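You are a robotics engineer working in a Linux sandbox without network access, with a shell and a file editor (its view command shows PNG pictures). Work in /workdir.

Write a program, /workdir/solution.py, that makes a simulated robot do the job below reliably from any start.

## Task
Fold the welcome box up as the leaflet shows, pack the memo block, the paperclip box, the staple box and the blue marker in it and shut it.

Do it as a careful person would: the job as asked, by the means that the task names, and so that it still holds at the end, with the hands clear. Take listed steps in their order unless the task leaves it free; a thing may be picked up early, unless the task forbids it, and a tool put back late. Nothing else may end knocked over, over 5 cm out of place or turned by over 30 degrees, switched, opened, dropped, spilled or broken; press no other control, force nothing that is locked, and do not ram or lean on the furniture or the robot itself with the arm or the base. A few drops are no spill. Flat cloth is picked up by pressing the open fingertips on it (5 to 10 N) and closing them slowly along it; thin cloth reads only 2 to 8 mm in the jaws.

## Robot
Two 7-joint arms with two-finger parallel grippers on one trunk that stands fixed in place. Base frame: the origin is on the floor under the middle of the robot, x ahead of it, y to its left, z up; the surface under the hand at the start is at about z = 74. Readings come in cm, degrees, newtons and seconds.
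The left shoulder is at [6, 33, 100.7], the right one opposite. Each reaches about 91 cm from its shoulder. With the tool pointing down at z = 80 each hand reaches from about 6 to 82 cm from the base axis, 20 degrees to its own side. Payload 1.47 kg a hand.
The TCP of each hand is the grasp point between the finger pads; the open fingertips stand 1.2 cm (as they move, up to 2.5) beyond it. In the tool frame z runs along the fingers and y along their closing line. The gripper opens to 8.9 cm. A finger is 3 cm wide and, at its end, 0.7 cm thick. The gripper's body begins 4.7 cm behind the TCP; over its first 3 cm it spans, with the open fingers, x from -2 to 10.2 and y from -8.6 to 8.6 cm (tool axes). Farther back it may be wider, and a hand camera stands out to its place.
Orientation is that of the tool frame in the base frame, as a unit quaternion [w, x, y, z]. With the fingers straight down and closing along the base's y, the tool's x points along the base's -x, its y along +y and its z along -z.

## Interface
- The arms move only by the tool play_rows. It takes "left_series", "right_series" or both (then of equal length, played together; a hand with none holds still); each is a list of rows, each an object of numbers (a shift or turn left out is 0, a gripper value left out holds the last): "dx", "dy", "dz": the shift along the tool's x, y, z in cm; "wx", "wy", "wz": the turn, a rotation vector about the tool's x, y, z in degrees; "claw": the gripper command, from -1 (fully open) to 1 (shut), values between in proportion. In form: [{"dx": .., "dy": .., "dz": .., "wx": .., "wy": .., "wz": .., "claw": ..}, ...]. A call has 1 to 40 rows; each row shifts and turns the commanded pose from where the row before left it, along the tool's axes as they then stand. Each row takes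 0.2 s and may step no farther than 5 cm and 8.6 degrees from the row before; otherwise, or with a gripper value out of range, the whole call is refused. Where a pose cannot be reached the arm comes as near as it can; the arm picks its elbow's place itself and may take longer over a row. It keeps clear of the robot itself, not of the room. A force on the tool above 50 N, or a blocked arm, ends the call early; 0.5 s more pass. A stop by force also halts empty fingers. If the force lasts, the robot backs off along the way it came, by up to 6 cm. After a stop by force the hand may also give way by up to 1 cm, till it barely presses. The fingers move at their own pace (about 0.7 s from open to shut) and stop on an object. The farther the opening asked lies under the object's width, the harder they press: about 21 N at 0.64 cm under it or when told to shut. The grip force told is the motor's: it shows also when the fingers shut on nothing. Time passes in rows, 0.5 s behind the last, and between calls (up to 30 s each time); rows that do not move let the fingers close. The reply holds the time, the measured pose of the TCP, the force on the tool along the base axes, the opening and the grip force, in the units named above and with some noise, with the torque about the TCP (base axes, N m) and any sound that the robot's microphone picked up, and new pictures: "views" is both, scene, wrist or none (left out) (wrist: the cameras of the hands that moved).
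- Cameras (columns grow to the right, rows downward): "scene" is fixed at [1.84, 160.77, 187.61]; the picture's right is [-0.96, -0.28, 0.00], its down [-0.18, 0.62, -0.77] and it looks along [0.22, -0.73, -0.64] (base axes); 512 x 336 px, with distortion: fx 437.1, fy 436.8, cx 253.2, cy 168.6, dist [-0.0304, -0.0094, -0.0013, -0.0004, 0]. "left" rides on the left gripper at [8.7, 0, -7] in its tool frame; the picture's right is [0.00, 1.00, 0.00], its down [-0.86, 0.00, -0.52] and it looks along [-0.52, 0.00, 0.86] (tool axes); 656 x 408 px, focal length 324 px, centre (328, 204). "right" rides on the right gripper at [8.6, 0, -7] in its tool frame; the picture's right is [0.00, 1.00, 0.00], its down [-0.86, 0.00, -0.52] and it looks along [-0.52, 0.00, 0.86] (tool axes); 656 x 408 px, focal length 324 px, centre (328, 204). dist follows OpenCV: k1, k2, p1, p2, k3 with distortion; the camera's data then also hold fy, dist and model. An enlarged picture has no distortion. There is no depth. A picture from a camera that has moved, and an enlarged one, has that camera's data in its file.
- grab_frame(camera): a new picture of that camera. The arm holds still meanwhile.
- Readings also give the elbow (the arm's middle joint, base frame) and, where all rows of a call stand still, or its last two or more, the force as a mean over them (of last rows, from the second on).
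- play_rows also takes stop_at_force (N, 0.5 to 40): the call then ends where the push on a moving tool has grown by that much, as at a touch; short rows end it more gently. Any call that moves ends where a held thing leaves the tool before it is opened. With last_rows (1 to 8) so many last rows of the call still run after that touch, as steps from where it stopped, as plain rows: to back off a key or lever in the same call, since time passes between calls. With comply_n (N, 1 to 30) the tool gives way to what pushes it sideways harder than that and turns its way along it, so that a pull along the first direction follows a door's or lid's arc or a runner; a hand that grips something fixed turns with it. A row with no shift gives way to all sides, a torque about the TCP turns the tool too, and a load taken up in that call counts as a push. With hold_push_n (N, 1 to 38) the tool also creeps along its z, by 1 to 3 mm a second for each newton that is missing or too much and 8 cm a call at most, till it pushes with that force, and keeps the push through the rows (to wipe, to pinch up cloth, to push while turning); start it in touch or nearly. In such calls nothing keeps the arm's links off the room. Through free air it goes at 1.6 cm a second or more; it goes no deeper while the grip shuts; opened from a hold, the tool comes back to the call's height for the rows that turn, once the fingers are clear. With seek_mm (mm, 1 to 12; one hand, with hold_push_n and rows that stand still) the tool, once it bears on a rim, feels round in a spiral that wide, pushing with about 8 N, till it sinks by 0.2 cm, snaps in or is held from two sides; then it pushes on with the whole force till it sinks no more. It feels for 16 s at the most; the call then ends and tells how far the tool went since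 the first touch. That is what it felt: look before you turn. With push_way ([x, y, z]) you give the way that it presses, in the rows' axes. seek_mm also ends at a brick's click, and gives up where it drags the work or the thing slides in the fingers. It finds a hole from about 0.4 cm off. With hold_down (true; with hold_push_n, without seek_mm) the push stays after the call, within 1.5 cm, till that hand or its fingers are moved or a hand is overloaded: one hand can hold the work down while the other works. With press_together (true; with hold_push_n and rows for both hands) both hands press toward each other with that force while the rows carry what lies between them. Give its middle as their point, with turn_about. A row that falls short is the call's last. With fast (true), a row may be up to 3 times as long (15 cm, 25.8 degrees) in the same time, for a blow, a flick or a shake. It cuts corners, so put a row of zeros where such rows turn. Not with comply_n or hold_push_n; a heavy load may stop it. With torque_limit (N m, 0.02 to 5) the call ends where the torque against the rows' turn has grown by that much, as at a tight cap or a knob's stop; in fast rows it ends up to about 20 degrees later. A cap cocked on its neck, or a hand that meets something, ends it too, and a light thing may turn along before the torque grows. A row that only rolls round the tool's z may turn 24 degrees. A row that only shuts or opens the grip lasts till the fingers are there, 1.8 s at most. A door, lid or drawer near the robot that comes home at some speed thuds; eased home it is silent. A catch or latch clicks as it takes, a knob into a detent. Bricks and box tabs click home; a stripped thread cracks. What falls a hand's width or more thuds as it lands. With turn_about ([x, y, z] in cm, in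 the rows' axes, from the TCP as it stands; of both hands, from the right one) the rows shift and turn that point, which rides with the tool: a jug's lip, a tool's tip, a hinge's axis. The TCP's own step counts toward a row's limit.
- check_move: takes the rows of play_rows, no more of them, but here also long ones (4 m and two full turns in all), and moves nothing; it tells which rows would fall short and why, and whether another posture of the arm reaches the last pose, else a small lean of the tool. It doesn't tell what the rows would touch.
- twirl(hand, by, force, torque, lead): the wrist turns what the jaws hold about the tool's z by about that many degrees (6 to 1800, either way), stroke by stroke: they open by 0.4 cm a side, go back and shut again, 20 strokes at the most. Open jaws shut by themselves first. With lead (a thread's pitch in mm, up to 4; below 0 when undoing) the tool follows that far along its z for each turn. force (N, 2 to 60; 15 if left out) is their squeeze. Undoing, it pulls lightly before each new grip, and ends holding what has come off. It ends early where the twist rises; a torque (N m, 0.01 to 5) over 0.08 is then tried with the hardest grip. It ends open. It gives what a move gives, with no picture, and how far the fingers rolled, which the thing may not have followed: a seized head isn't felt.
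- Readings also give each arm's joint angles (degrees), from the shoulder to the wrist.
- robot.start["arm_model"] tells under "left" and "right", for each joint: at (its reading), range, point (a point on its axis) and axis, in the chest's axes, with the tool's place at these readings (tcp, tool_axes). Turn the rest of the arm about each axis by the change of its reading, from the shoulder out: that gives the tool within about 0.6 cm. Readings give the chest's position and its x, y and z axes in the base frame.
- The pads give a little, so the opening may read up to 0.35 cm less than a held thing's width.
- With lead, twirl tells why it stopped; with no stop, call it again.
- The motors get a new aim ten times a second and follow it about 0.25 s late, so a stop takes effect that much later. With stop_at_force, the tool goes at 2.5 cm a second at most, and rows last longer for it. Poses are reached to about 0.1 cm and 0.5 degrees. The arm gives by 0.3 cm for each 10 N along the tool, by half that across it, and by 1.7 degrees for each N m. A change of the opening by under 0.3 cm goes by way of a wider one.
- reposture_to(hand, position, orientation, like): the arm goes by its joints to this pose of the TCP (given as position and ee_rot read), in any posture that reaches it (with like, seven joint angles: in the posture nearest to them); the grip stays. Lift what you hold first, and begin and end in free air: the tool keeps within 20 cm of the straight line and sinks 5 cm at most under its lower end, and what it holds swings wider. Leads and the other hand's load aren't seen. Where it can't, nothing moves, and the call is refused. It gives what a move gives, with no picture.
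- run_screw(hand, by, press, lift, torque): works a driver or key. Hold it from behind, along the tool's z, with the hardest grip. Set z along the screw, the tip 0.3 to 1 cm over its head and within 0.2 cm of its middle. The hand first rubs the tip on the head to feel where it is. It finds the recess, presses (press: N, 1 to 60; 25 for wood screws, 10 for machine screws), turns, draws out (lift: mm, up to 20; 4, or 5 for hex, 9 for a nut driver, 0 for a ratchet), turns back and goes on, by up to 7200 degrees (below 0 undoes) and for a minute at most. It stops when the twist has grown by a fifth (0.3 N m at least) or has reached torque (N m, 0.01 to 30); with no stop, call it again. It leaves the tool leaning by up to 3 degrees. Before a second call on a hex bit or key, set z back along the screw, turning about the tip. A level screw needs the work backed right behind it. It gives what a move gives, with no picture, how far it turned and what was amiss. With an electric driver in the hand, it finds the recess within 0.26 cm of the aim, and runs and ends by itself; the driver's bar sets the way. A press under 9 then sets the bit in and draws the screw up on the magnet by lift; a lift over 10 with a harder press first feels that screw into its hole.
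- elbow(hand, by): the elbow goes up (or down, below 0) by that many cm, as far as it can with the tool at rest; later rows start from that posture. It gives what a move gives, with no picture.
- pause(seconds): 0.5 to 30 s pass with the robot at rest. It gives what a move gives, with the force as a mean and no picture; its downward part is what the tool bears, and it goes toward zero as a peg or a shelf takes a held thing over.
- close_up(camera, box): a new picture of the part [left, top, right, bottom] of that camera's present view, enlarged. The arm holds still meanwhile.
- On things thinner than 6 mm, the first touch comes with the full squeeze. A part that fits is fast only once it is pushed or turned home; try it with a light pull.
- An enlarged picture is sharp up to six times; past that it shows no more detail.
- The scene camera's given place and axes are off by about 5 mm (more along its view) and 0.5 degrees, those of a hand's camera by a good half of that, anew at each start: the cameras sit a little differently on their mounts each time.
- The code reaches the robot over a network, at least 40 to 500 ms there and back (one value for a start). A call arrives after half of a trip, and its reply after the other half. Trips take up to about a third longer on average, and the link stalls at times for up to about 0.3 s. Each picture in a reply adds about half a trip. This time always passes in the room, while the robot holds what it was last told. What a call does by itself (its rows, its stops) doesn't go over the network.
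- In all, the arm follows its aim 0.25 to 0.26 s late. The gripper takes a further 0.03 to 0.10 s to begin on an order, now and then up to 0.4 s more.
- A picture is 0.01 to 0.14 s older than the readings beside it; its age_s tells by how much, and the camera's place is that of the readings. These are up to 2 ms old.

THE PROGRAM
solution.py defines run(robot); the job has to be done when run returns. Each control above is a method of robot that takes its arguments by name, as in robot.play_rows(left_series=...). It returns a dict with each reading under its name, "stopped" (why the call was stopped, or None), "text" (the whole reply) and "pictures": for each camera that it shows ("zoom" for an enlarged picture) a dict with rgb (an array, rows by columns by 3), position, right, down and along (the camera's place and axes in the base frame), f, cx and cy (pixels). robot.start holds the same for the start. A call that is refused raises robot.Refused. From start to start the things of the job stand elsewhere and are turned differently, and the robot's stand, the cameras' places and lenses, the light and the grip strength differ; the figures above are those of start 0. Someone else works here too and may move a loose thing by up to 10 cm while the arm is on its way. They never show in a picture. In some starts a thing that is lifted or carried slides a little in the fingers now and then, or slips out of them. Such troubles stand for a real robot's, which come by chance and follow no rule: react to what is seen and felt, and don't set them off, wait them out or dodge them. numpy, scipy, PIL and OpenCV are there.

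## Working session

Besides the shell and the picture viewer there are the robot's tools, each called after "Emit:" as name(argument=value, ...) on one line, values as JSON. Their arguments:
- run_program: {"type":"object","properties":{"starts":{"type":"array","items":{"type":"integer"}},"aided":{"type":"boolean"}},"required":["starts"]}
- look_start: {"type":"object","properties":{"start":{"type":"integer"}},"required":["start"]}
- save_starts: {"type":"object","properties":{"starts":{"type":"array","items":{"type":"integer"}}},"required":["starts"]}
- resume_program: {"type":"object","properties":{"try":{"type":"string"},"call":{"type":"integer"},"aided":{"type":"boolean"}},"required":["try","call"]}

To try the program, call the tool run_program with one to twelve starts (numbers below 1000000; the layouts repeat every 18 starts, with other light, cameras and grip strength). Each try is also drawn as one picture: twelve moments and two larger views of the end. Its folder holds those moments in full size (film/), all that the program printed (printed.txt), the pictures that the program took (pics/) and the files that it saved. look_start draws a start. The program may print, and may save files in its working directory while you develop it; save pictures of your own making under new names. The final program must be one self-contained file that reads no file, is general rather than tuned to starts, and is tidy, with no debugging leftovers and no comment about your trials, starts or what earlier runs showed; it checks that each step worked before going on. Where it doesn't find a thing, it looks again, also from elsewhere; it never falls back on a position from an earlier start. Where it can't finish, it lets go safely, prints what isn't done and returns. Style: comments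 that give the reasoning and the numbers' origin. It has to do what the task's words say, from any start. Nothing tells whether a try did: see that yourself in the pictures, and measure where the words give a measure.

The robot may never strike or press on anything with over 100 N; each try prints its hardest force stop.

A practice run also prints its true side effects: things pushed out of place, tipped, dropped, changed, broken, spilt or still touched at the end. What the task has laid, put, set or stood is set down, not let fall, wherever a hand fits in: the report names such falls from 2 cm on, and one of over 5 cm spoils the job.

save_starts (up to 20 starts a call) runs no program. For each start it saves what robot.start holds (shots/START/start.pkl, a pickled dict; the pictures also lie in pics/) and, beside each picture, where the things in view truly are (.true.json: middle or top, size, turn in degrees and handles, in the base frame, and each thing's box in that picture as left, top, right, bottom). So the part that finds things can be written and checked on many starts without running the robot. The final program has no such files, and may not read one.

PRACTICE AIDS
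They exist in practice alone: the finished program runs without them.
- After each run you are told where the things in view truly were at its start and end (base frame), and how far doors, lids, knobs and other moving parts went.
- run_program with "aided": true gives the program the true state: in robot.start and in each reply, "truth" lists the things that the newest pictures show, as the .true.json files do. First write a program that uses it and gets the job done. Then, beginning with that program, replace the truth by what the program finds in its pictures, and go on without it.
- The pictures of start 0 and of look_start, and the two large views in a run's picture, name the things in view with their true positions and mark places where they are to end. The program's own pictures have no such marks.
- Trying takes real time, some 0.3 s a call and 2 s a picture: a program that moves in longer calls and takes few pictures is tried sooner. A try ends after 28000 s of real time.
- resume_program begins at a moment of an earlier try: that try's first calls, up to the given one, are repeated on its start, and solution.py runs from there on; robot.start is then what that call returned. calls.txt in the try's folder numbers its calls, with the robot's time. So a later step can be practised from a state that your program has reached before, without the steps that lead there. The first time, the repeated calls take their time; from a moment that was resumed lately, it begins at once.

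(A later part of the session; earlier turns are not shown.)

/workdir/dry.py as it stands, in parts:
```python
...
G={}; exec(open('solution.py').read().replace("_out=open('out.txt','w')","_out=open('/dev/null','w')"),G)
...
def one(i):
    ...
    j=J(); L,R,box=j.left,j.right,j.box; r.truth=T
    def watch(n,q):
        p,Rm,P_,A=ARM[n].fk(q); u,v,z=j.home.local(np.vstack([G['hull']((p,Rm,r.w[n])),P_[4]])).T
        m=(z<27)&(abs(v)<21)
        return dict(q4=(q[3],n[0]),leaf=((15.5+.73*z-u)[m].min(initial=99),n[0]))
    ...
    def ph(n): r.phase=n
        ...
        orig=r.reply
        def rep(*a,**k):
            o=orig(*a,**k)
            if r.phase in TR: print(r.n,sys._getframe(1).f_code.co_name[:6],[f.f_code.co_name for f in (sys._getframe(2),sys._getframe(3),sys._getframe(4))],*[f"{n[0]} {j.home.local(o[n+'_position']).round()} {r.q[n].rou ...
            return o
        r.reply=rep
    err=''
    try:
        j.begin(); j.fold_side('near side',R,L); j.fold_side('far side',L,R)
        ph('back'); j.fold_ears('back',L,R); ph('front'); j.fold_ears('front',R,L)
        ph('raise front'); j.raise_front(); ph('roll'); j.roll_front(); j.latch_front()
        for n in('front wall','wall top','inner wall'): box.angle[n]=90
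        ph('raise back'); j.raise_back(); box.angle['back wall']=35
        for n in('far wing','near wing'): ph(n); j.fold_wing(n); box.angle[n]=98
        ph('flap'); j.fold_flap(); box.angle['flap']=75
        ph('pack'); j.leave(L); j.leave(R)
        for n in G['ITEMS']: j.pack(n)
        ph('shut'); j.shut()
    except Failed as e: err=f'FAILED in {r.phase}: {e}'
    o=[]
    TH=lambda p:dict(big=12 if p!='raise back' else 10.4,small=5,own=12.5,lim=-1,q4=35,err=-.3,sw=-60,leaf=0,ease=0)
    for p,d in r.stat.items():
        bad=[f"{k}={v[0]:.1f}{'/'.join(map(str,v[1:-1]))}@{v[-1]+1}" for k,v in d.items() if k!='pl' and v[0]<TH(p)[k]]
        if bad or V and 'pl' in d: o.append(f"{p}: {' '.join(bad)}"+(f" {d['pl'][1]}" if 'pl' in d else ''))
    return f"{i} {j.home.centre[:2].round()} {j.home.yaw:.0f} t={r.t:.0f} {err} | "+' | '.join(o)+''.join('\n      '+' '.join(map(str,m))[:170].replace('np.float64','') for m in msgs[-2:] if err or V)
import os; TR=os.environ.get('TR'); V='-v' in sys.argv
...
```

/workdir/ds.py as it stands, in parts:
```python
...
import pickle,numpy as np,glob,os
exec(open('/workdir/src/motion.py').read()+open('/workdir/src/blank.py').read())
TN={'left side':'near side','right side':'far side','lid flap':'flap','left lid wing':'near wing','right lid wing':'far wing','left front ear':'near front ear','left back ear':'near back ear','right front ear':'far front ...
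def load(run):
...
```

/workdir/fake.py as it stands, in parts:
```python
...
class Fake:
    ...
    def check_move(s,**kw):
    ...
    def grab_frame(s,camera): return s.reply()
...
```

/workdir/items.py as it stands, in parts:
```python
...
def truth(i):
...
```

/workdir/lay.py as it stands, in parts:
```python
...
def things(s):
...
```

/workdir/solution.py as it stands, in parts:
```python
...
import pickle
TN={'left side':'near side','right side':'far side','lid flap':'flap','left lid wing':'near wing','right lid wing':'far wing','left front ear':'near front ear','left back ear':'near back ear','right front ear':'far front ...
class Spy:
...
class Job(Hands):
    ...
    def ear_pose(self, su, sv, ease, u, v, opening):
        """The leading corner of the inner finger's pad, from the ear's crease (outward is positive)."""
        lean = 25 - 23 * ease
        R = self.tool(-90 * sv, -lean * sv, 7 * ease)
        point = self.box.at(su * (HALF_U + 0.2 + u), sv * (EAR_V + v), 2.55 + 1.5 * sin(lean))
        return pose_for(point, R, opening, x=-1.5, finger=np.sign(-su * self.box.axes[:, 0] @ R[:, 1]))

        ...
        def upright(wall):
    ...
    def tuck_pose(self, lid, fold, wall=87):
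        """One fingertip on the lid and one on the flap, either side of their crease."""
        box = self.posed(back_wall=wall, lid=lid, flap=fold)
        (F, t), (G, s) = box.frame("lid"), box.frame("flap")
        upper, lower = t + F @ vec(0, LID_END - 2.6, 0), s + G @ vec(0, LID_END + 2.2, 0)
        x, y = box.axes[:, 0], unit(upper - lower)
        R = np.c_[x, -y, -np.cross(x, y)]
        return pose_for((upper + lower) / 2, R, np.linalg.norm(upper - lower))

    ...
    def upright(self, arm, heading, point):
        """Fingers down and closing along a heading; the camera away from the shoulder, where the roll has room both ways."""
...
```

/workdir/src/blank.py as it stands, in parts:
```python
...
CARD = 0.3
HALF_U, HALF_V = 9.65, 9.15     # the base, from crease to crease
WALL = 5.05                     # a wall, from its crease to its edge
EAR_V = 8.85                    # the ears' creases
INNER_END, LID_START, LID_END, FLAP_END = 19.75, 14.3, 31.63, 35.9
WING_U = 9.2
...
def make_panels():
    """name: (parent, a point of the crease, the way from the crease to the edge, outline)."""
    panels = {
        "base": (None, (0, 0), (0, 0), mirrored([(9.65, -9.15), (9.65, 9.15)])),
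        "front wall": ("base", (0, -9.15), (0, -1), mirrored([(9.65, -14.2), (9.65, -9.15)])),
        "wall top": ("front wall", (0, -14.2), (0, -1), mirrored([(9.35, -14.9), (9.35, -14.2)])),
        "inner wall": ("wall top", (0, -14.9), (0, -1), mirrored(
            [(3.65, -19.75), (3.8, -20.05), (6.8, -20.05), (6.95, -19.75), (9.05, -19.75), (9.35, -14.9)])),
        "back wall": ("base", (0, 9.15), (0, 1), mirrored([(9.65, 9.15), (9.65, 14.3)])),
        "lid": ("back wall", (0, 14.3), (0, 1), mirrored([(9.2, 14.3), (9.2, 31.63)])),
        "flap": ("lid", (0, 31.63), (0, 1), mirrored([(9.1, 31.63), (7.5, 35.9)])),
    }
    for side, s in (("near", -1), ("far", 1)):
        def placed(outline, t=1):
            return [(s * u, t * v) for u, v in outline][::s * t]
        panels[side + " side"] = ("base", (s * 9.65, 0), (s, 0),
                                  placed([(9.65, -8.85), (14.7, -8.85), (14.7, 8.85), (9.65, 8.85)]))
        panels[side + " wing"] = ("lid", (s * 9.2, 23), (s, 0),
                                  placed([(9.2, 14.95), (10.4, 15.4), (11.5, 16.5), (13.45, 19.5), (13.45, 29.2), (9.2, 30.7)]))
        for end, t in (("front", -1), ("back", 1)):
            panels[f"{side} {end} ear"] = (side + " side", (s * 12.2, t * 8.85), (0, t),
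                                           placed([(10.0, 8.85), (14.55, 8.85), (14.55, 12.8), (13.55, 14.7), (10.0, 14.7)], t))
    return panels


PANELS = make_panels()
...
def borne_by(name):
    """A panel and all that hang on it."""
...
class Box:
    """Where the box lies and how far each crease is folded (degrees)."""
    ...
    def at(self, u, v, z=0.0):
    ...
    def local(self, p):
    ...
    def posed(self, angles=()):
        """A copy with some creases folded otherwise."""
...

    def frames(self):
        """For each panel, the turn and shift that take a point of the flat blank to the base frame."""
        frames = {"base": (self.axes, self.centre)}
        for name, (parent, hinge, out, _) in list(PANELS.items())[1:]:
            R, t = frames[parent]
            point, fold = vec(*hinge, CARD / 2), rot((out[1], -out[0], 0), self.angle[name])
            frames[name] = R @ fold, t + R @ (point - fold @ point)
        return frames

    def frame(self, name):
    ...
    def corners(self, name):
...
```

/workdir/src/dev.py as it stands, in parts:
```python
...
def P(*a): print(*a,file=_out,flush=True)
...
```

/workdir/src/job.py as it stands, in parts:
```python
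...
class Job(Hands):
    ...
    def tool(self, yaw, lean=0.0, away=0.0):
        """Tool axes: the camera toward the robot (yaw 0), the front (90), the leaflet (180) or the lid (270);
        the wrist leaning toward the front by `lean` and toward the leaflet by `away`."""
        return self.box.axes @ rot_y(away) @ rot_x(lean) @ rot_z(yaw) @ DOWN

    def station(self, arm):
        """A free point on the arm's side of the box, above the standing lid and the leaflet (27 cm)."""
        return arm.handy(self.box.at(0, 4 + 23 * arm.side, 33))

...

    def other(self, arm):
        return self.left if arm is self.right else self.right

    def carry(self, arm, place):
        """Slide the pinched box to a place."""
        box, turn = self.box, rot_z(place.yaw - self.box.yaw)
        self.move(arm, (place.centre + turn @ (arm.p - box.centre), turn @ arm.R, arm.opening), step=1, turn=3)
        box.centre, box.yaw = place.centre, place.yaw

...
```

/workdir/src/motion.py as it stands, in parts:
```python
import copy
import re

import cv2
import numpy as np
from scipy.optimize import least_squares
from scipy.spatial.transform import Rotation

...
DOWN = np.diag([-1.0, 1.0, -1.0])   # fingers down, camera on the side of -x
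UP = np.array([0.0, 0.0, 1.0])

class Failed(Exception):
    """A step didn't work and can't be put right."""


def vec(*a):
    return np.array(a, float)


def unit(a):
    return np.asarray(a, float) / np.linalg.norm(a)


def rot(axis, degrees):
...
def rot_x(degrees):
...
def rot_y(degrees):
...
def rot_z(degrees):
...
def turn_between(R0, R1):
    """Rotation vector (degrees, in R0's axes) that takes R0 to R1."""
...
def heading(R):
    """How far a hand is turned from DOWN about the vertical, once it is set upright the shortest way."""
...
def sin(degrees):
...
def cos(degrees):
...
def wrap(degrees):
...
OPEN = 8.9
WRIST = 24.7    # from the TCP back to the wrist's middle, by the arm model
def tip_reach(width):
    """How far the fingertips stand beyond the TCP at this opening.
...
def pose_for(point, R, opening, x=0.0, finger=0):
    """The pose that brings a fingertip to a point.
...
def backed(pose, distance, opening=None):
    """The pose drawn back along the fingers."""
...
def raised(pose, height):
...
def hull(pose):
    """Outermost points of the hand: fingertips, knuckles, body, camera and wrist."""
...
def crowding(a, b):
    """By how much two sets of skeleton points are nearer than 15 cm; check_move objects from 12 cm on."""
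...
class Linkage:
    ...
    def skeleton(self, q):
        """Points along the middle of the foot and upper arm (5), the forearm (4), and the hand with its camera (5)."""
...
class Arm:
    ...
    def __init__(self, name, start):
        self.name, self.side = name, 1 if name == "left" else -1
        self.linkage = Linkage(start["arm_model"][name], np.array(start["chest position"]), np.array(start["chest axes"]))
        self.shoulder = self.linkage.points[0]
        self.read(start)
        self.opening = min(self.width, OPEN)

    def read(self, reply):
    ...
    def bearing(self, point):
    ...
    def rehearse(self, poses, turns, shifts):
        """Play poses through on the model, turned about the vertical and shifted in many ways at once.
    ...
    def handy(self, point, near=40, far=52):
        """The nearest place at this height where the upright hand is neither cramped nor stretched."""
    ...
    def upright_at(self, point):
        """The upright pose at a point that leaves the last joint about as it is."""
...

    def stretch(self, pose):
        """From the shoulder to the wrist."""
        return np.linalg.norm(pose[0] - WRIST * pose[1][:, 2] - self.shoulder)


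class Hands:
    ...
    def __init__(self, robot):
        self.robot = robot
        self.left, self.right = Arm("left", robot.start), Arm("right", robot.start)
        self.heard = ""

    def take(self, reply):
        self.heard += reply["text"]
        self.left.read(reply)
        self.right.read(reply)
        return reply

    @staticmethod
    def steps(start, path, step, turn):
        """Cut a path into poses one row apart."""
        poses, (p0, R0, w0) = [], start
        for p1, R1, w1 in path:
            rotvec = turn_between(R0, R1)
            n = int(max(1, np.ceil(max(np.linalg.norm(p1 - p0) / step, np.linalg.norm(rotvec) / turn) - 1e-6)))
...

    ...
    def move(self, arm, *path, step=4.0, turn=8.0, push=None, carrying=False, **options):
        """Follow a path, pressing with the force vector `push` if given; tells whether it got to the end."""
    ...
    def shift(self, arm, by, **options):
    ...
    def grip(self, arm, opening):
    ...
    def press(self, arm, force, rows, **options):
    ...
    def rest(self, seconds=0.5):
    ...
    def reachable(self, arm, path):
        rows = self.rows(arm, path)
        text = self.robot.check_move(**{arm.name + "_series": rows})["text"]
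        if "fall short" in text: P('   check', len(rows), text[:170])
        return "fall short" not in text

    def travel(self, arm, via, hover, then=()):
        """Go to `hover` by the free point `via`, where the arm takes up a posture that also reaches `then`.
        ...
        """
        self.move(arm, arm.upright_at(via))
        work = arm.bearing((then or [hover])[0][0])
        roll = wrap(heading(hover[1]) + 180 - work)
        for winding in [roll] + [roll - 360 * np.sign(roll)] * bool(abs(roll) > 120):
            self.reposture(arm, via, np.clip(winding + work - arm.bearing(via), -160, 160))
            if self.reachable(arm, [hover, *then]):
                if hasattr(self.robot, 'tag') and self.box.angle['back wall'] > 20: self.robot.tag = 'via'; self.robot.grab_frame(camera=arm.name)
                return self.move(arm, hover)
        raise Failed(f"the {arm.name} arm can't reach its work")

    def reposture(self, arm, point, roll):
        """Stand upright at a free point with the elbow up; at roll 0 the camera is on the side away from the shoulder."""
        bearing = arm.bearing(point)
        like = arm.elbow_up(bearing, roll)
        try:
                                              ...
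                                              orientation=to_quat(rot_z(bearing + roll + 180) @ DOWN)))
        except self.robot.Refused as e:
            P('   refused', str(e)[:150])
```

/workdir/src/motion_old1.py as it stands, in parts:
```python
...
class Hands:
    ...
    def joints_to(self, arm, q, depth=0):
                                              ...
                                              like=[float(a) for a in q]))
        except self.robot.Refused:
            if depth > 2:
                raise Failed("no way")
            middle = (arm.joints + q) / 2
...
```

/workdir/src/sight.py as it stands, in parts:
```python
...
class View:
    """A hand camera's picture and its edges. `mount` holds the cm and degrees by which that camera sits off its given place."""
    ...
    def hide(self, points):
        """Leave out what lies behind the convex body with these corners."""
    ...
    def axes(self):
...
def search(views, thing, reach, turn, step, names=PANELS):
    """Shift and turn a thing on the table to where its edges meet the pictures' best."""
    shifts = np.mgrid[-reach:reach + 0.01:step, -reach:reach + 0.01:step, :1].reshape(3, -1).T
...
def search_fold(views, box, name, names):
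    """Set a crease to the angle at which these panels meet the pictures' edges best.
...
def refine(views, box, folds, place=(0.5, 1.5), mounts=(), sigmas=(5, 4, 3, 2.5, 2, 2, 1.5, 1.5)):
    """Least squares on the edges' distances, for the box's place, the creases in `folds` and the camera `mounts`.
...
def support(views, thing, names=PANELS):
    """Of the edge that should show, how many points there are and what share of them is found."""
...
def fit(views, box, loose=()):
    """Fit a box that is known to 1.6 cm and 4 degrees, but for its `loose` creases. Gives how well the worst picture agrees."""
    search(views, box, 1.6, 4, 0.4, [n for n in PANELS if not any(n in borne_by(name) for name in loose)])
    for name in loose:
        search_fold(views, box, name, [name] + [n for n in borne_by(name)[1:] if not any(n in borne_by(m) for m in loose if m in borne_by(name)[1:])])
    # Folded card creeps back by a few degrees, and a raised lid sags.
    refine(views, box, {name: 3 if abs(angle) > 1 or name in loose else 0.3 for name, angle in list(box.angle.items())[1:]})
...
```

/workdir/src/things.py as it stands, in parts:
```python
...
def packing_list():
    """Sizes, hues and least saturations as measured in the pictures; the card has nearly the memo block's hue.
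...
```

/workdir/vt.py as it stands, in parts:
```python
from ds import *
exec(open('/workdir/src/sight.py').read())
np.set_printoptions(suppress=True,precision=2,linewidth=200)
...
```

View /workdir/v/a.png

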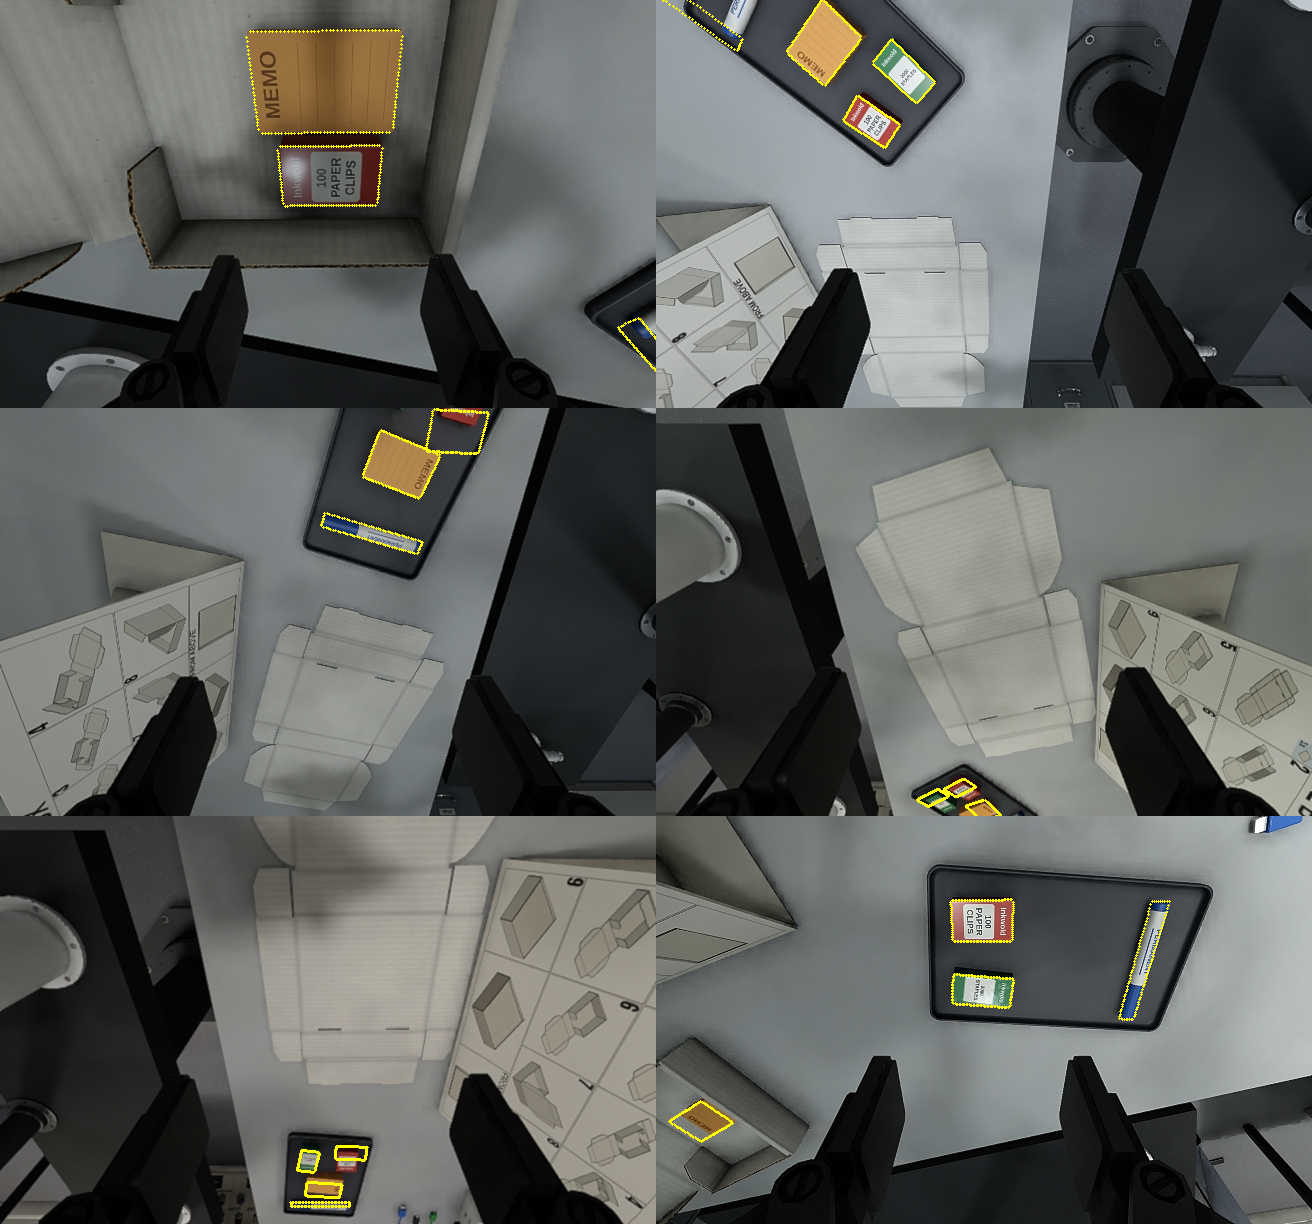

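```bash
cd /workdir; python3 - <<'E'
s=open('src/motion.py').read()
s=s.replace('''class Failed(Exception):
    """A step didn't work and can't be put right."""
''','''class Failed(Exception):
    """This go at a step didn't work."""


class OutOfReach(Failed):
    """An arm can't get at its work where the box lies now."""


def require(condition, otherwise):
    if not condition:
        raise Failed(otherwise)
''')
s=s.replace('''        self.shoulder = self.linkage.points[0]
''','''        self.shoulder, self.mount = self.linkage.points[0], np.zeros(6)
''')
s=s.replace('''    def stretch(self, pose):
        """From the shoulder to the wrist."""
        return np.linalg.norm(pose[0] - WRIST * pose[1][:, 2] - self.shoulder)
''','''    def fingers(self):
        """The corners of the fingers and their knuckles, a little too large, as convex bodies."""
        half, tip = self.width / 2, tip_reach(self.width)
        shapes = [(1.75, [(half - 0.3, tip), (half + 1, tip), (half - 0.3, tip - 4.5), (half + 2, tip - 4.5)]),
                  (2.0, [(half, tip - 4.5), (half + 2.4, tip - 4.5), (0.5, -8), (half / 2 + 5, -7)])]
        return [self.pos + np.array([(sx * x, sy * y, z) for sx in (-1, 1) for y, z in profile]) @ self.ori.T
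                for x, profile in shapes for sy in (-1, 1)]

    def limbs(self):
        """The same for the gripper's body, its camera and the forearm."""
        blocks = [((-4, 4), (-4.5, 4.5), (-6, -WRIST - 4)), ((4, 11), (-2.5, 2.5), (-5, -11))]
        forearm = self.linkage.skeleton(np.array([self.joints]))[0, [5, 8], None] + list(product((-4, 4), repeat=3))
        return [self.pos + np.array(list(product(*block))) @ self.ori.T for block in blocks] + [np.vstack(forearm)]
''')
s=s.replace('import re\n','import re\nfrom itertools import product\n',1).replace('from scipy.optimize import least_squares\n','')
s=s.replace('''    def take(self, reply):
''','''    def other(self, arm):
        return self.left if arm is self.right else self.right

    def take(self, reply):
''')
s=s.replace('''        self.heard = ""

''','''        self.arms, self.heard = (self.left, self.right), ""

''',1)
s=s.replace('''        rows = self.rows(arm, path)
        text = self.robot.check_move(**{arm.name + "_series": rows})["text"]
        if "fall short" in text: P('   check', len(rows), text[:170])
        return "fall short" not in text
''','''        return "fall short" not in self.robot.check_move(**{arm.name + "_series": self.rows(arm, path)})["text"]
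''')
s=s.replace('''        self.move(arm, arm.upright_at(via))
        work =''','''        work =''')
s=s.replace('''                if hasattr(self.robot, 'tag') and self.box.angle['back wall'] > 20: self.robot.tag = 'via'; self.robot.grab_frame(camera=arm.name)
''','')
s=s.replace('''raise Failed(f"the {arm.name} arm can't reach its work")''','''raise OutOfReach(f"the {arm.name} arm can't reach its work")''')
s=s.replace('''        except self.robot.Refused as e:
            P('   refused', str(e)[:150])''','''        except self.robot.Refused:
            # Rows get there too, but leave the elbow where it is.
            self.move(arm, arm.upright_at(point))''')
s=s.replace('''self.reposture(arm, via, np.clip(winding + work - arm.bearing(via), -160, 160))''','''self.reposture(arm, via, winding + work - arm.bearing(via))''')
s=s.replace('''        bearing = arm.bearing(point)
        like =''','''        bearing, roll = arm.bearing(point), np.clip(roll, -160, 160)
        like =''')
open('src/motion.py','w').write(s)
E
cat > src/bench.py <<'E'


# ---------------------------------------------------------------- finding, moving and holding the box

TABLE = 74.0
RIM = 5.35      # the top of a standing wall
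# Where a hand holds the box down: u, v, and how far it leans out of the other hand's way.
IN_MIDDLE, ON_RIM = (0, -0.3, 28), (0, -9.3, 30)


class Bench(Hands):
    """Keeps track of the box, brings it into reach and holds it down."""

    def __init__(self, robot):
        super().__init__(robot)
        self.box = Box((46, 14, TABLE), 0)  # the search starts from the ground between the hands
        self.home = None                    # where the flat blank lay
        self.held = None                    # the arm that holds the box down, and its spot
        self.loose = []                     # creases that are being worked on
        self.locked = {}                    # creases that the tabs hold at a known angle
        self.shunned = []                   # places of the box where the present step was out of reach

    def look(self, arm):
        view = View(self.robot.grab_frame(camera=arm.name)["pictures"][arm.name], arm.mount)
        for body in arm.fingers() + self.other(arm).fingers() + self.other(arm).limbs():
            view.hide(body)
        return view

    def adopt(self, views, box):
        """Take over a guess if it fits the pictures. A right fit finds 80 to 95 % of the edges; one that is 1 cm off, about half."""
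        found = fit(views, box, self.loose) > 0.62
        if found:
            self.box.centre, self.box.yaw, self.box.angle = box.centre, box.yaw, box.angle
        return found

    def see(self, arm, *earlier):
        """Bring the model up to date with this arm's camera, and the other's if that has the overview."""
        views = [*earlier] + [self.look(each) for each in self.arms if each is arm or self.aloft(each)]
        require(self.adopt(views, self.box.posed(self.locked)), "the box isn't where it was")

    def survey(self, reach, turn):
        """Find the box anew from high up on both sides; failing that, from other places."""
        for u, v in ((0, 0), (0, -14), (0, 14), (10, 0)):
            guess = Box(self.box.at(u, v), self.box.yaw, {**self.box.angle, **self.locked})
            # The arm that moves away from the other goes first.
            for arm in self.arms[::1 if v > 0 else -1]:
                self.overlook(arm, arm.handy(guess.at(-4, 28 * arm.side - 4, 36)))
            views = [self.look(arm) for arm in self.arms]
            search(views, guess, reach, turn, 1.2, guess.without(self.loose))
            if self.adopt(views, guess):
                return views
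        raise Failed("the box is nowhere to be seen")

    def calibrate(self):
        """Find the blank, and from six views of it also how the cameras sit on the hands."""
        for arm in self.arms:
            self.shift(arm, max(0, TABLE + 33 - arm.p[2]) * UP)
        box, views = self.box, self.survey(24, 40)
        for arm in self.arms[::-1]:
            for yaw, u, v, z in ((180 + 90 * arm.side, 0, 15, 24), (180, 2, 5, 22)):
                self.move(arm, arm.upright_at(self.station(arm)))
                self.travel(arm, self.station(arm), (arm.handy(box.at(u, v * arm.side, z), 35, 60), self.tool(yaw), OPEN))
                views.append(self.look(arm))
            self.leave(arm)
        refine(views, box, {}, (2, 5), [arm.mount for arm in self.arms], (8, 6, 5, 4, 3, 3, 2, 2, 1.5, 1.5, 1.5))
        if min(support([view], box)[1] for view in views) < 0.75:
            for arm in self.arms:
                arm.mount[:] = 0
            raise Failed("the pictures of the blank disagree")
        self.home = box.posed()

    def tool(self, yaw, lean=0.0, away=0.0):
        """Tool axes: the camera toward the robot (yaw 0), the front (90), the leaflet (180) or the lid (270);
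        the wrist leaning toward the front by `lean` and toward the leaflet by `away`."""
        return self.box.axes @ rot_y(away) @ rot_x(lean) @ rot_z(yaw) @ DOWN

    def station(self, arm):
        """A free point on the arm's side of the box, above the standing lid and the leaflet (27 cm)."""
        return arm.handy(self.box.at(0, 4 + 23 * arm.side, 33))

    @staticmethod
    def aloft(arm):
        return arm.p[2] > TABLE + 28

    def overlook(self, arm, point):
        """Stand at a free point with the camera looking along the box."""
        self.reposture(arm, point, wrap(self.box.yaw + 90 * arm.side - arm.bearing(point)))

    def lift(self, arm):
        """Rise clear of the walls."""
        if self.held and self.held[0] is arm:
            self.held = None
        if arm.p[2] < TABLE + 10.5:
            self.shift(arm, (TABLE + 11 - arm.p[2]) * UP)

    def leave(self, arm):
        self.lift(arm)
        if np.linalg.norm(arm.p - self.station(arm)) > 3:
            self.move(arm, arm.upright_at(self.station(arm)))
        if abs(wrap(heading(arm.R) - self.box.yaw + 90 * arm.side)) > 20:
            self.overlook(arm, self.station(arm))

    def go(self, arm, hover, then=()):
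        """Go to a pose by the station, and look from both."""
        self.leave(arm)
        overview = self.look(arm)
        self.travel(arm, self.station(arm), hover, then)
        self.see(arm, overview)

    def hop(self, arm, pose):
        """Go over the walls to above a pose and look: straight there if the hand hardly turns, else by the station."""
        self.lift(arm)
        hover = raised(pose, TABLE + 11 - pose[0][2])
        if not self.aloft(arm) and np.linalg.norm(turn_between(arm.R, pose[1])) < 45 and self.reachable(arm, [hover, pose]):
            self.move(arm, hover)
            self.see(arm)
        else:
            self.go(arm, hover, [pose])

    def let_go(self):
        """Open a little, draw back along the fingers and rise; the hand that holds the box down goes last."""
        last = self.held[0] if self.held else self.right
        self.held = None
        for arm in (self.other(last), last):
            for action in (lambda: self.grip(arm, min(OPEN, arm.width + 2)), lambda: self.move(arm, backed(arm.pose, 6), step=1.5),
                           lambda: self.shift(arm, 6 * UP), lambda: self.move(arm, arm.upright_at(self.station(arm)))):
                if not self.aloft(arm):
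                    with suppress(Failed):
                        action()

    def strain(self, holder, holds, paths, turns, shifts):
        """How strained it is for one arm to take these poses and the other to follow these paths, with the box turned and shifted."""
        arm, strain = self.other(holder), 0
        for pose in holds:
            more, (_, still) = holder.rehearse([raised(pose, 7), pose], turns, shifts)
            strain = np.maximum(strain, more)
        for path in paths:
            more, skeletons = arm.rehearse([path[0]] + self.steps(path[0], path[1:], 8, 16), turns, shifts)
            near = np.max([np.maximum(crowding(s[:, :9], still), crowding(s, still[:, :9])) for s in skeletons], 0)
            strain = np.maximum(strain, more + near)
        return strain

    def best_place(self, holder, holds, paths):
        """Where the box should lie for that; where it is, unless a move is clearly better.

        It stays on the ground that the flat blank covered: the leaflet stands just behind that and
        leans away by 0.7 cm a cm, and the tray lies beyond its front end.
        """
        box = self.box
        u, v, turns = np.mgrid[-9:9.1:1.5, -18:12.1:2, -30:31:5].reshape(3, -1)
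        spin = Rotation.from_rotvec(np.outer(turns, UP), degrees=True).as_matrix()
        centres = box.centre + np.c_[u, v, 0 * u] @ box.axes.T
        points = np.vstack([box.corners(name) for name in PANELS] + [hull(pose) for path in paths for pose in path])
        pu, pv, pz = self.home.local(centres[:, None] + (points - box.centre) @ spin.swapaxes(1, 2)).T
        over = np.max([(pu - 15.2 - 0.7 * pz).max(0), (-20.3 - 3 * pz - pv).max(0), (-14.7 - pu[:4]).max(0)], 0)
        cost = 30 * np.maximum(over, 0) + 0.03 * np.hypot(u, v) + 0.015 * abs(turns) + 0.7 * (abs(u) + abs(v) + abs(turns) > 0)
        for place in self.shunned:
            cost += 5 * (np.linalg.norm(centres - place.centre, axis=1) + abs(box.yaw + turns - place.yaw) / 3 < 5)
        best = np.argsort(cost)[:600]
        i = best[np.argmin(cost[best] + self.strain(holder, holds, paths, turns[best], centres[best] - spin[best] @ box.centre))]
        return Box(centres[i], box.yaw + turns[i]) if u[i] or v[i] or turns[i] else box

    def carry(self, arm, place):
        """Slide the pinched box to a place."""
        box, turn = self.box, rot_z(place.yaw - self.box.yaw)
        require(self.move(arm, (place.centre + turn @ (arm.p - box.centre), turn @ arm.R, arm.opening), step=1, turn=3, carrying=True),
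                "the box slipped from the fingers")
        box.centre, box.yaw = place.centre, place.yaw

    def pinch(self, arm, what):
        """Shut the fingers on card, which reads 0.2 to 0.3 cm, and 0.9 cm at the double front wall."""
        self.grip(arm, 0)
        require(0.08 < arm.width < 1.4, f"the fingers missed the {what}")

    def bring(self, holder, holds, paths=()):
        """Take the box by a side wall to where the holder's poses and the other arm's paths are in easy reach."""
        def grasp():
            # The fingertips stay above what is packed.
            point = self.box.at(HALF_U * holder.side, 1.5 * holder.side, 2.9)
            return pose_for(point, self.tool(180 + 90 * holder.side, -15 * holder.side), CARD)[:2] + (5,)
        self.leave(self.other(holder))
        if self.best_place(holder, [grasp(), *holds], paths) is not self.box:
            place = self.best_place(holder, [grasp(), *holds], paths)
            self.hop(holder, grasp())
            self.move(holder, grasp())
            self.pinch(holder, "side wall")
            self.carry(holder, place)
            self.grip(holder, 5)

    def hold_pose(self, arm, u, v, lean):
        """Both fingertips on the base or on the front wall's rim, 6.5 cm apart so that the box can't turn."""
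        R = self.tool(180 + 90 * arm.side, -lean * arm.side)
        if abs(v) > HALF_V:
            return pose_for(self.box.at(u, v, RIM), R, 6.5)
        return pose_for(self.box.at(u, v, CARD), R, 6.5, x=1.5)

    def hold(self, arm, spot, force, against=(0, 0, 0)):
        """Press the box down from above a spot, ready for the other hand's push `against` it."""
        pose = self.hold_pose(arm, *spot)
        if self.held != (arm, spot):
            self.move(arm, raised(pose, 0.5))
            self.press(arm, -10 * UP, 8)
            self.held = arm, spot
        self.press(arm, -force * UP, 8, hold_down=True)
        # The leaning fingers flex as they are loaded. Easing that strain keeps it from shifting the box later.
        for _ in range(2):
            off = (arm.force - self.box.axes @ against) * vec(1, 1, 0)
            if np.linalg.norm(off) > 2:
                self.move(arm, *[(arm.p + 0.04 * off, arm.R, arm.opening)] * 3, push=-force * UP, hold_down=True)
        require(-0.6 < arm.pos[2] - pose[0][2] < 0.4, "the hand doesn't stand firmly on the box")

    def steady(self, holder, spot, paths, force, against=(0, 0, 0)):
        """Hold the box down at a spot, having brought it to where the other arm can follow these paths."""
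        if paths:
            self.bring(holder, [self.hold_pose(holder, *spot)], paths)
        if self.held != (holder, spot):
            self.leave(self.other(holder))
            self.hop(holder, self.hold_pose(holder, *spot))
        self.hold(holder, spot, force, against)
E
python3 - <<'E'
s=open('/workdir/src/bench.py').read()
s=s.replace('''        if self.best_place(holder, [grasp(), *holds], paths) is not self.box:
            place = self.best_place(holder, [grasp(), *holds], paths)
''','''        place = self.best_place(holder, [grasp(), *holds], paths)
        if place is not self.box:
''')
open('/workdir/src/bench.py','w').write(s)
s=open('/workdir/src/motion.py').read()
s=s.replace('import re\n','import re\nfrom contextlib import suppress\n',1)
open('/workdir/src/motion.py','w').write(s)
s=open('/workdir/src/blank.py').read()
s=s.replace('''    def frames(self):''','''    @staticmethod
    def without(creases, panels=PANELS):
        """Those of the panels that don't hang on these creases."""
        return [name for name in panels if not any(name in borne_by(crease) for crease in creases)]

    def frames(self):''')
open('/workdir/src/blank.py','w').write(s)
s=open('/workdir/src/sight.py').read()
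a=s.index('    search(views, box, 1.6'); b=s.index('    # Folded card creeps')
s=s[:a]+'''    search(views, box, 1.6, 4, 0.4, box.without(loose))
    for i, name in enumerate(loose):
        search_fold(views, box, name, box.without(loose[i + 1:], borne_by(name)))
'''+s[b:]
s=s.replace("but for its `loose` creases. Gives how well the worst picture agrees.\"\"\"","but for its `loose` creases (parents first).\n\n    Gives how well the worst picture agrees.\n    \"\"\"")
open('/workdir/src/sight.py','w').write(s)
E
python3 - <<E
import pickle,glob,numpy as np
for run in sorted(glob.glob('/workdir/runs/052*')):
    log=pickle.load(open(run+'/log.pkl','rb')); o=[]
    for e in log:
        for a in('left','right'):
            rows=e['kw'].get(a+'_series')
            if rows and e['name']=='play_rows' and len(rows)==2 and rows[0].get('claw')==1: o.append(f"{e['r'][a+'_width']:.2f}")
    print(run[-7:],' '.join(o))
E
```

```text
_start0 0.33 0.29 0.27 1.78
start11 0.27 0.28 0.91 0.90 0.32 0.27 0.27 0.29 0.33 0.33 5.10 6.00 6.58 1.74
start12 0.28 0.31 0.91 0.91 0.30 0.29 0.28 0.28 0.28 0.28 0.28 5.09 5.99 6.60 1.78
start15 0.27 0.30 0.96 0.91 0.29 0.27 0.29 0.28 0.30 0.26 0.28 5.07 5.99 6.60 1.72
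start16 0.29 0.31 0.92 0.90 0.26 0.28 0.30 0.29 0.28 0.31 0.32 5.09 5.99 6.60 1.76
start17 0.27
_start3 0.30 0.28 0.28 0.93 0.91 0.29 0.27 0.27 0.28 0.31 5.07 5.97 6.61 1.72
_start7 0.28 0.29 0.93 0.92 0.28 0.28 0.28 0.30 0.31 5.06 5.99 6.61
_start8 
_start9 0.30 0.27 0.30 0.93 0.97 0.31
```

```bash
cd /workdir; cat > src/job.py <<'E'


# ---------------------------------------------------------------- the job
# A crease keeps only part of a bend, so each is bent well past its angle and held there a while.

SIDES = {-1: "near side", 1: "far side"}    # by the sign of u, which is also the side of the arm that folds it
AS_IT_LIES = np.zeros(1), np.zeros((1, 3))


class Job(Bench):
    def check(self, arm, name, expected, least):
        """Look at a crease that has been let go."""
        self.box.angle[name] = expected
        self.see(arm)
        require(self.box.angle[name] >= least, f"the {name} stands at only {self.box.angle[name]:.0f} degrees")

    # ------------------------------------------------------------ walls

    @staticmethod
    def edge_pose(edge, inward, R0, opening):
        """The fingers side by side just off a flat panel's edge, one a little ahead; and their leading corners (tool axes)."""
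        x = 1.5 * np.sign(inward @ R0[:, 0])
        y = (opening / 2 + 0.3) * np.sign(np.cross(UP, inward) @ R0[:, 1])
        a, b = vec(x, -y, tip_reach(opening)), vec(x, y, tip_reach(opening))
        R = rot_z(5) @ R0
        return (edge + R0 @ vec(0, -y, 0) - 0.7 * inward - R @ a, R, opening), a, b

    def pry(self, arm, edge, inward, R0, opening):
        """Get a purchase on a panel that lies flat.

        One finger presses on the cut edge and lifts it 1 cm by friction while the other stays on the
        table; that one then takes the edge over, and the first comes down beside it.
        """
        start, a, b = self.edge_pose(edge, inward, R0, opening)
        R = start[1]
        self.move(arm, raised(start, 4), raised(start, 0.4))
        for _ in range(4):
            self.press(arm, -4 * UP, 5)
            if arm.force[2] > 2.5:
                break
        table = arm.pos[2]
        self.move(arm, *[(arm.pos + 0.05 * UP + 0.4 * inward, R, opening)] * 7, push=9 * inward)
        p, path = vec(*arm.p[:2], table + 0.05), []
        roll = np.degrees(0.98 / (opening + 0.6))
        for pivot, axis, angle, rows in ((b, UP, 0, 1), (b, inward, -roll, 6), (a, UP, -11, 6), (b, inward, roll, 3), (b, UP, 6, 3)):
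            for _ in range(rows):
                turn = rot(axis, angle / rows)
                p, R = p + R @ pivot - turn @ R @ pivot, turn @ R
                path.append((p, R, opening))
        self.move(arm, *path, push=9 * inward)

    def swing_up(self, arm, name, edge, inward, R0, length, opening, force):
        """Raise a wall to 46 degrees, pressing on its edge with `force`.

        Gives its crease, the fingers' leading point (tool axes), and their pose for any angle of the wall.
        """
        def pose(angle, lean, reach=None):
            """At the edge, which lies 0.7 to 1.2 cm up the fingers, or on the wall's outside at `reach` from the crease."""
            out, normal = -cos(angle) * inward + sin(angle) * UP, -sin(angle) * inward - cos(angle) * UP
            R = rot(np.cross(inward, UP), lean) @ R0
            p = crease + (reach or length) * out + CARD / 2 * normal
            if not reach:
                p += np.interp(angle, (35, 60), (0.7, 1.2)) * R[:, 2]
            return p - R @ tip, R, opening
        tip, begun = vec(1.5 * np.sign(inward @ R0[:, 0]), 0, tip_reach(opening)), self.box.angle[name]
        self.loose = borne_by(name) if name in SIDES.values() else [name]
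        if length * sin(begun) < 1.2:
            self.pry(arm, edge, inward, R0, opening)
            crease = vec(*(arm.pos + arm.ori @ tip + length * inward)[:2], TABLE + CARD / 2)
            require(abs((crease - edge) @ inward - length) < 0.9, f"the fingers missed the {name}'s edge")
            angles = np.linspace(np.degrees(0.9 / length), 46, 14)
        else:
            # An earlier go has left the edge in the air.
            crease, angles = edge + length * inward + CARD / 2 * UP, np.r_[[min(begun, 46)] * 3, np.arange(begun, 46, 2.6)]
            p, R, _ = pose(angles[0], 16)
            self.move(arm, (p - inward + 4 * UP, R, opening), (p - inward, R, opening), (p, R, opening))
        if begun < 40:
            ahead = (arm.p - arm.pos) @ inward * inward
            path = [pose(a, np.interp(length * sin(a), (0.9, 1.9), (0, 16))) for a in angles]
            self.move(arm, *[(p + ahead, R, w) for p, R, w in path], push=force * inward)
        return crease, tip, pose

    def side_work(self, arm):
        """A side wall's edge, the way inward from it, the tool's axes there, and poses that span the work."""
        inward, R0 = self.box.axes @ vec(-arm.side, 0, 0), self.tool(90 - 90 * arm.side)
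        edge = self.box.at(arm.side * (HALF_U + WALL), 3.5 * arm.side)
        leaning = pose_for(edge + 1.5 * UP - inward, rot(np.cross(inward, UP), 16) @ R0, 6.0)
        return edge, inward, R0, [self.edge_pose(edge, inward, R0, 6.0)[0], leaning, pose_for(edge + 7 * inward + 2.5 * UP, R0, 6.0)]

    def fold_sides(self):
        """The wall that is easier to reach comes first; by it the box can then be moved for the second."""
        def spot(arm):
            return -arm.side, -6 * arm.side, 25

        def strain(arm):
            holder = self.other(arm)
            return self.strain(holder, [self.hold_pose(holder, *spot(arm))], [self.side_work(arm)[3]], *AS_IT_LIES)[0]
        while flat := [arm for arm in self.arms[::-1] if self.box.angle[SIDES[arm.side]] < 75]:
            arm = sorted(flat, key=strain)[len(self.shunned) % len(flat)]
            self.steady(self.other(arm), spot(arm), [self.side_work(arm)[3]] * (len(flat) == 1), 36, (-5 * arm.side, 0, 0))
            self.fold_side(arm, SIDES[arm.side])

    def fold_side(self, arm, name):
        """14 s at 147 degrees leave the wall upright."""
        poses = self.side_work(arm)[3]
        self.go(arm, raised(poses[0], 8), poses)
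        edge, inward, R0, _ = self.side_work(arm)
        crease, tip, pose = self.swing_up(arm, name, edge, inward, R0, WALL, 6.0, 9)
        path = [pose(a, 16) for a in (54, 61, 68)] + [pose(a, np.interp(a, (75, 100), (16, 0)), 3.9) for a in range(75, 146, 7)]
        self.move(arm, *path, pose(150, 0, 3.9))
        # The arm gives under the wall's push, so the angle is measured and made good.
        for _ in range(2):
            off = arm.pos + arm.ori @ tip - crease
            angle = np.degrees(np.arctan2(off[2], -off @ inward)) + 2.2
            self.shift(arm, 1.5 * (pose(147, 0, 3.9)[0] - pose(angle, 0, 3.9)[0]))
        self.rest(14)
        out = crease - 2.0 * inward + 4 * UP - R0 @ tip, R0, 6.0
        self.move(arm, *[pose(a, 0, 3.9) for a in (135, 120, 105, 90)], out, raised(out, 7))
        # The ears lag behind as the wall rises, and stay bent back.
        self.box.angle.update(dict.fromkeys(borne_by(name), -22))
        self.check(arm, name, 88, 75)

    # ------------------------------------------------------------ ears

    def ear_pose(self, su, sv, ease, u, v, opening):
        """The leading corner of the inner finger's pad, from the ear's crease (outward is positive).

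        The hand leans outward along the wall; `ease` (0 to 1) sets it upright where the arm is cramped.
        """
        lean = 25 - 23 * ease
        R = self.tool(-90 * sv, -lean * sv, 7 * ease)
        point = self.box.at(su * (HALF_U + 0.2 + u), sv * (EAR_V + v), 2.55 + 1.5 * sin(lean))
        return pose_for(point, R, opening, x=-1.5, finger=np.sign(-su * self.box.axes[:, 0] @ R[:, 1]))

    def fold_ears(self, arm):
        """The left arm folds the back ears, the right arm those in front."""
        sv, end = arm.side, "back" if arm is self.left else "front"
        paths = [[self.ear_pose(su, sv, 0.7 * (su < 0 < sv), *at) for at in ((5.2, 3.5, 0), (-2.5, -3, 7))] for su in (-1, 1)]
        if arm is self.right:
            paths += [self.front_poses(), self.roll_poses()]
        self.steady(self.other(arm), (0, -3 * sv, 22), paths, 22)
        for su, name in ((1, f"far {end} ear"), (-1, f"near {end} ear")):
            if self.box.angle[name] < 75:
                self.fold_ear(arm, name, su, sv)

    def fold_ear(self, arm, name, su, sv):
        """One finger sweeps the ear round; then the jaws squeeze it against its wall, which so takes no load."""
        def corner(*at):
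            return self.ear_pose(su, sv, ease, *at)

        def pose(angle, opening):
            thick = np.interp(angle, (60, 90), (0.9, 0))
            return corner(-4.0 * sin(angle) + 0.15 * cos(angle) + thick, 4.0 * cos(angle) + 0.15 * sin(angle), opening)
        wide, tight = 7.0, 1.75
        ease = min((0, 0.35, 0.7, 1), key=lambda e: e + arm.rehearse([self.ear_pose(su, sv, e, 5.2, 3.5, 0)], *AS_IT_LIES)[0][0])
        self.go(arm, raised(corner(5.2, 3.5, 0), 7), [corner(5.2, 3.5, 0), pose(70, wide), pose(140, wide)])
        self.loose = [name]
        self.move(arm, raised(corner(5.2, 3.5, 0), 4), corner(5.2, 3.5, 0),
                  *[pose(a, np.interp(a, (0, 50), (0, wide))) for a in range(0, 141, 10)])
        self.move(arm, *[corner(0.15 - tight, -4.0, tight)] * 4, step=0.5)
        self.rest(2)
        self.grip(arm, wide)
        # The ear springs back past the finger; a push outward sets it square.
        self.move(arm, corner(-0.25 - wide, -4.0, wide), *[corner(1.0 - wide, -4.0, wide)] * 2, step=0.7)
        self.shift(arm, 7 * UP)
        self.check(arm, name, 90, 75)

    # ------------------------------------------------------------ front wall

    def front_poses(self):
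        box = self.box
        return [self.edge_pose(box.at(0, -INNER_END), box.axes[:, 1], self.tool(90), 4.5)[0],
                pose_for(box.at(0, -9, 3), self.tool(90, 16), 4.5)]

    def inner_finger(self, v, z, lean, opening):
        """The jaws across the front wall, with the tip of the inner finger's pad at (v, z)."""
        R = self.tool(180, lean)
        return pose_for(self.box.at(0, v, z), R, opening, finger=np.sign(self.box.axes[:, 1] @ R[:, 1]))

    def upright_pose(self, wall):
        """The inner finger behind the front wall's 10.5 cm strip while that stands at this angle."""
        return self.inner_finger(-HALF_V - 10.5 * cos(wall) - 0.8, 10.5 * sin(wall) - 1.35, np.interp(wall, (50, 85), (15, 40)), 6.5)

    def roll_pose(self, angle):
        """The inner finger on the inner wall, bent over by this angle; from 90 degrees on the outer one backs the front wall."""
        top, lean = min(angle, 90), np.interp(angle, (0, 20, 40, 60, 90, 165), (50, 56, 50, 38, 22, 0))
        hinge = vec(-HALF_V + 0.7 * sin(top), 5.2 + 0.7 * cos(top))
        along, normal = vec(sin(angle), cos(angle)), vec(-cos(angle), sin(angle))
        v, z = hinge + 3.5 * along + 0.15 * normal
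        if angle + lean < 90:
            # Here it is the finger's back, 0.7 cm from its pad, that touches.
            v, z = vec(v, z) + 0.7 * (along - vec(cos(lean), sin(lean)))
        return self.inner_finger(v, z, lean, 6.5 if angle < 70 else (v + 9.3) / cos(lean) + np.interp(angle, (90, 135), (0.7, 0)))

    def roll_poses(self):
        return [self.upright_pose(30), *map(self.roll_pose, (0, 20, 60, 150)), self.inner_finger(-6.3, CARD, 0, 3)]

    def fold_front(self):
        box, arm = self.box, self.right
        rolled = box.angle["wall top"] > 15
        # Only its tabs keep a rolled wall upright.
        if not (rolled and box.angle["front wall"] > 82):
            self.steady(self.left, (0, 3, 22), [self.front_poses(), self.roll_poses()] if not self.held else [], 30, (0, 5, 0))
            if box.angle["front wall"] < 30:
                self.raise_front()
            self.go(arm, raised(self.upright_pose(30), 9), self.roll_poses())
            require(box.angle["front wall"] >= 30, "the front wall hasn't stayed up")
            self.roll_front(rolled)
            self.latch_front()
        # The front wall now clamps the ears, and they hold the side walls square.
        self.locked = {"front wall": 90, "wall top": 93, "inner wall": 87, **dict.fromkeys(
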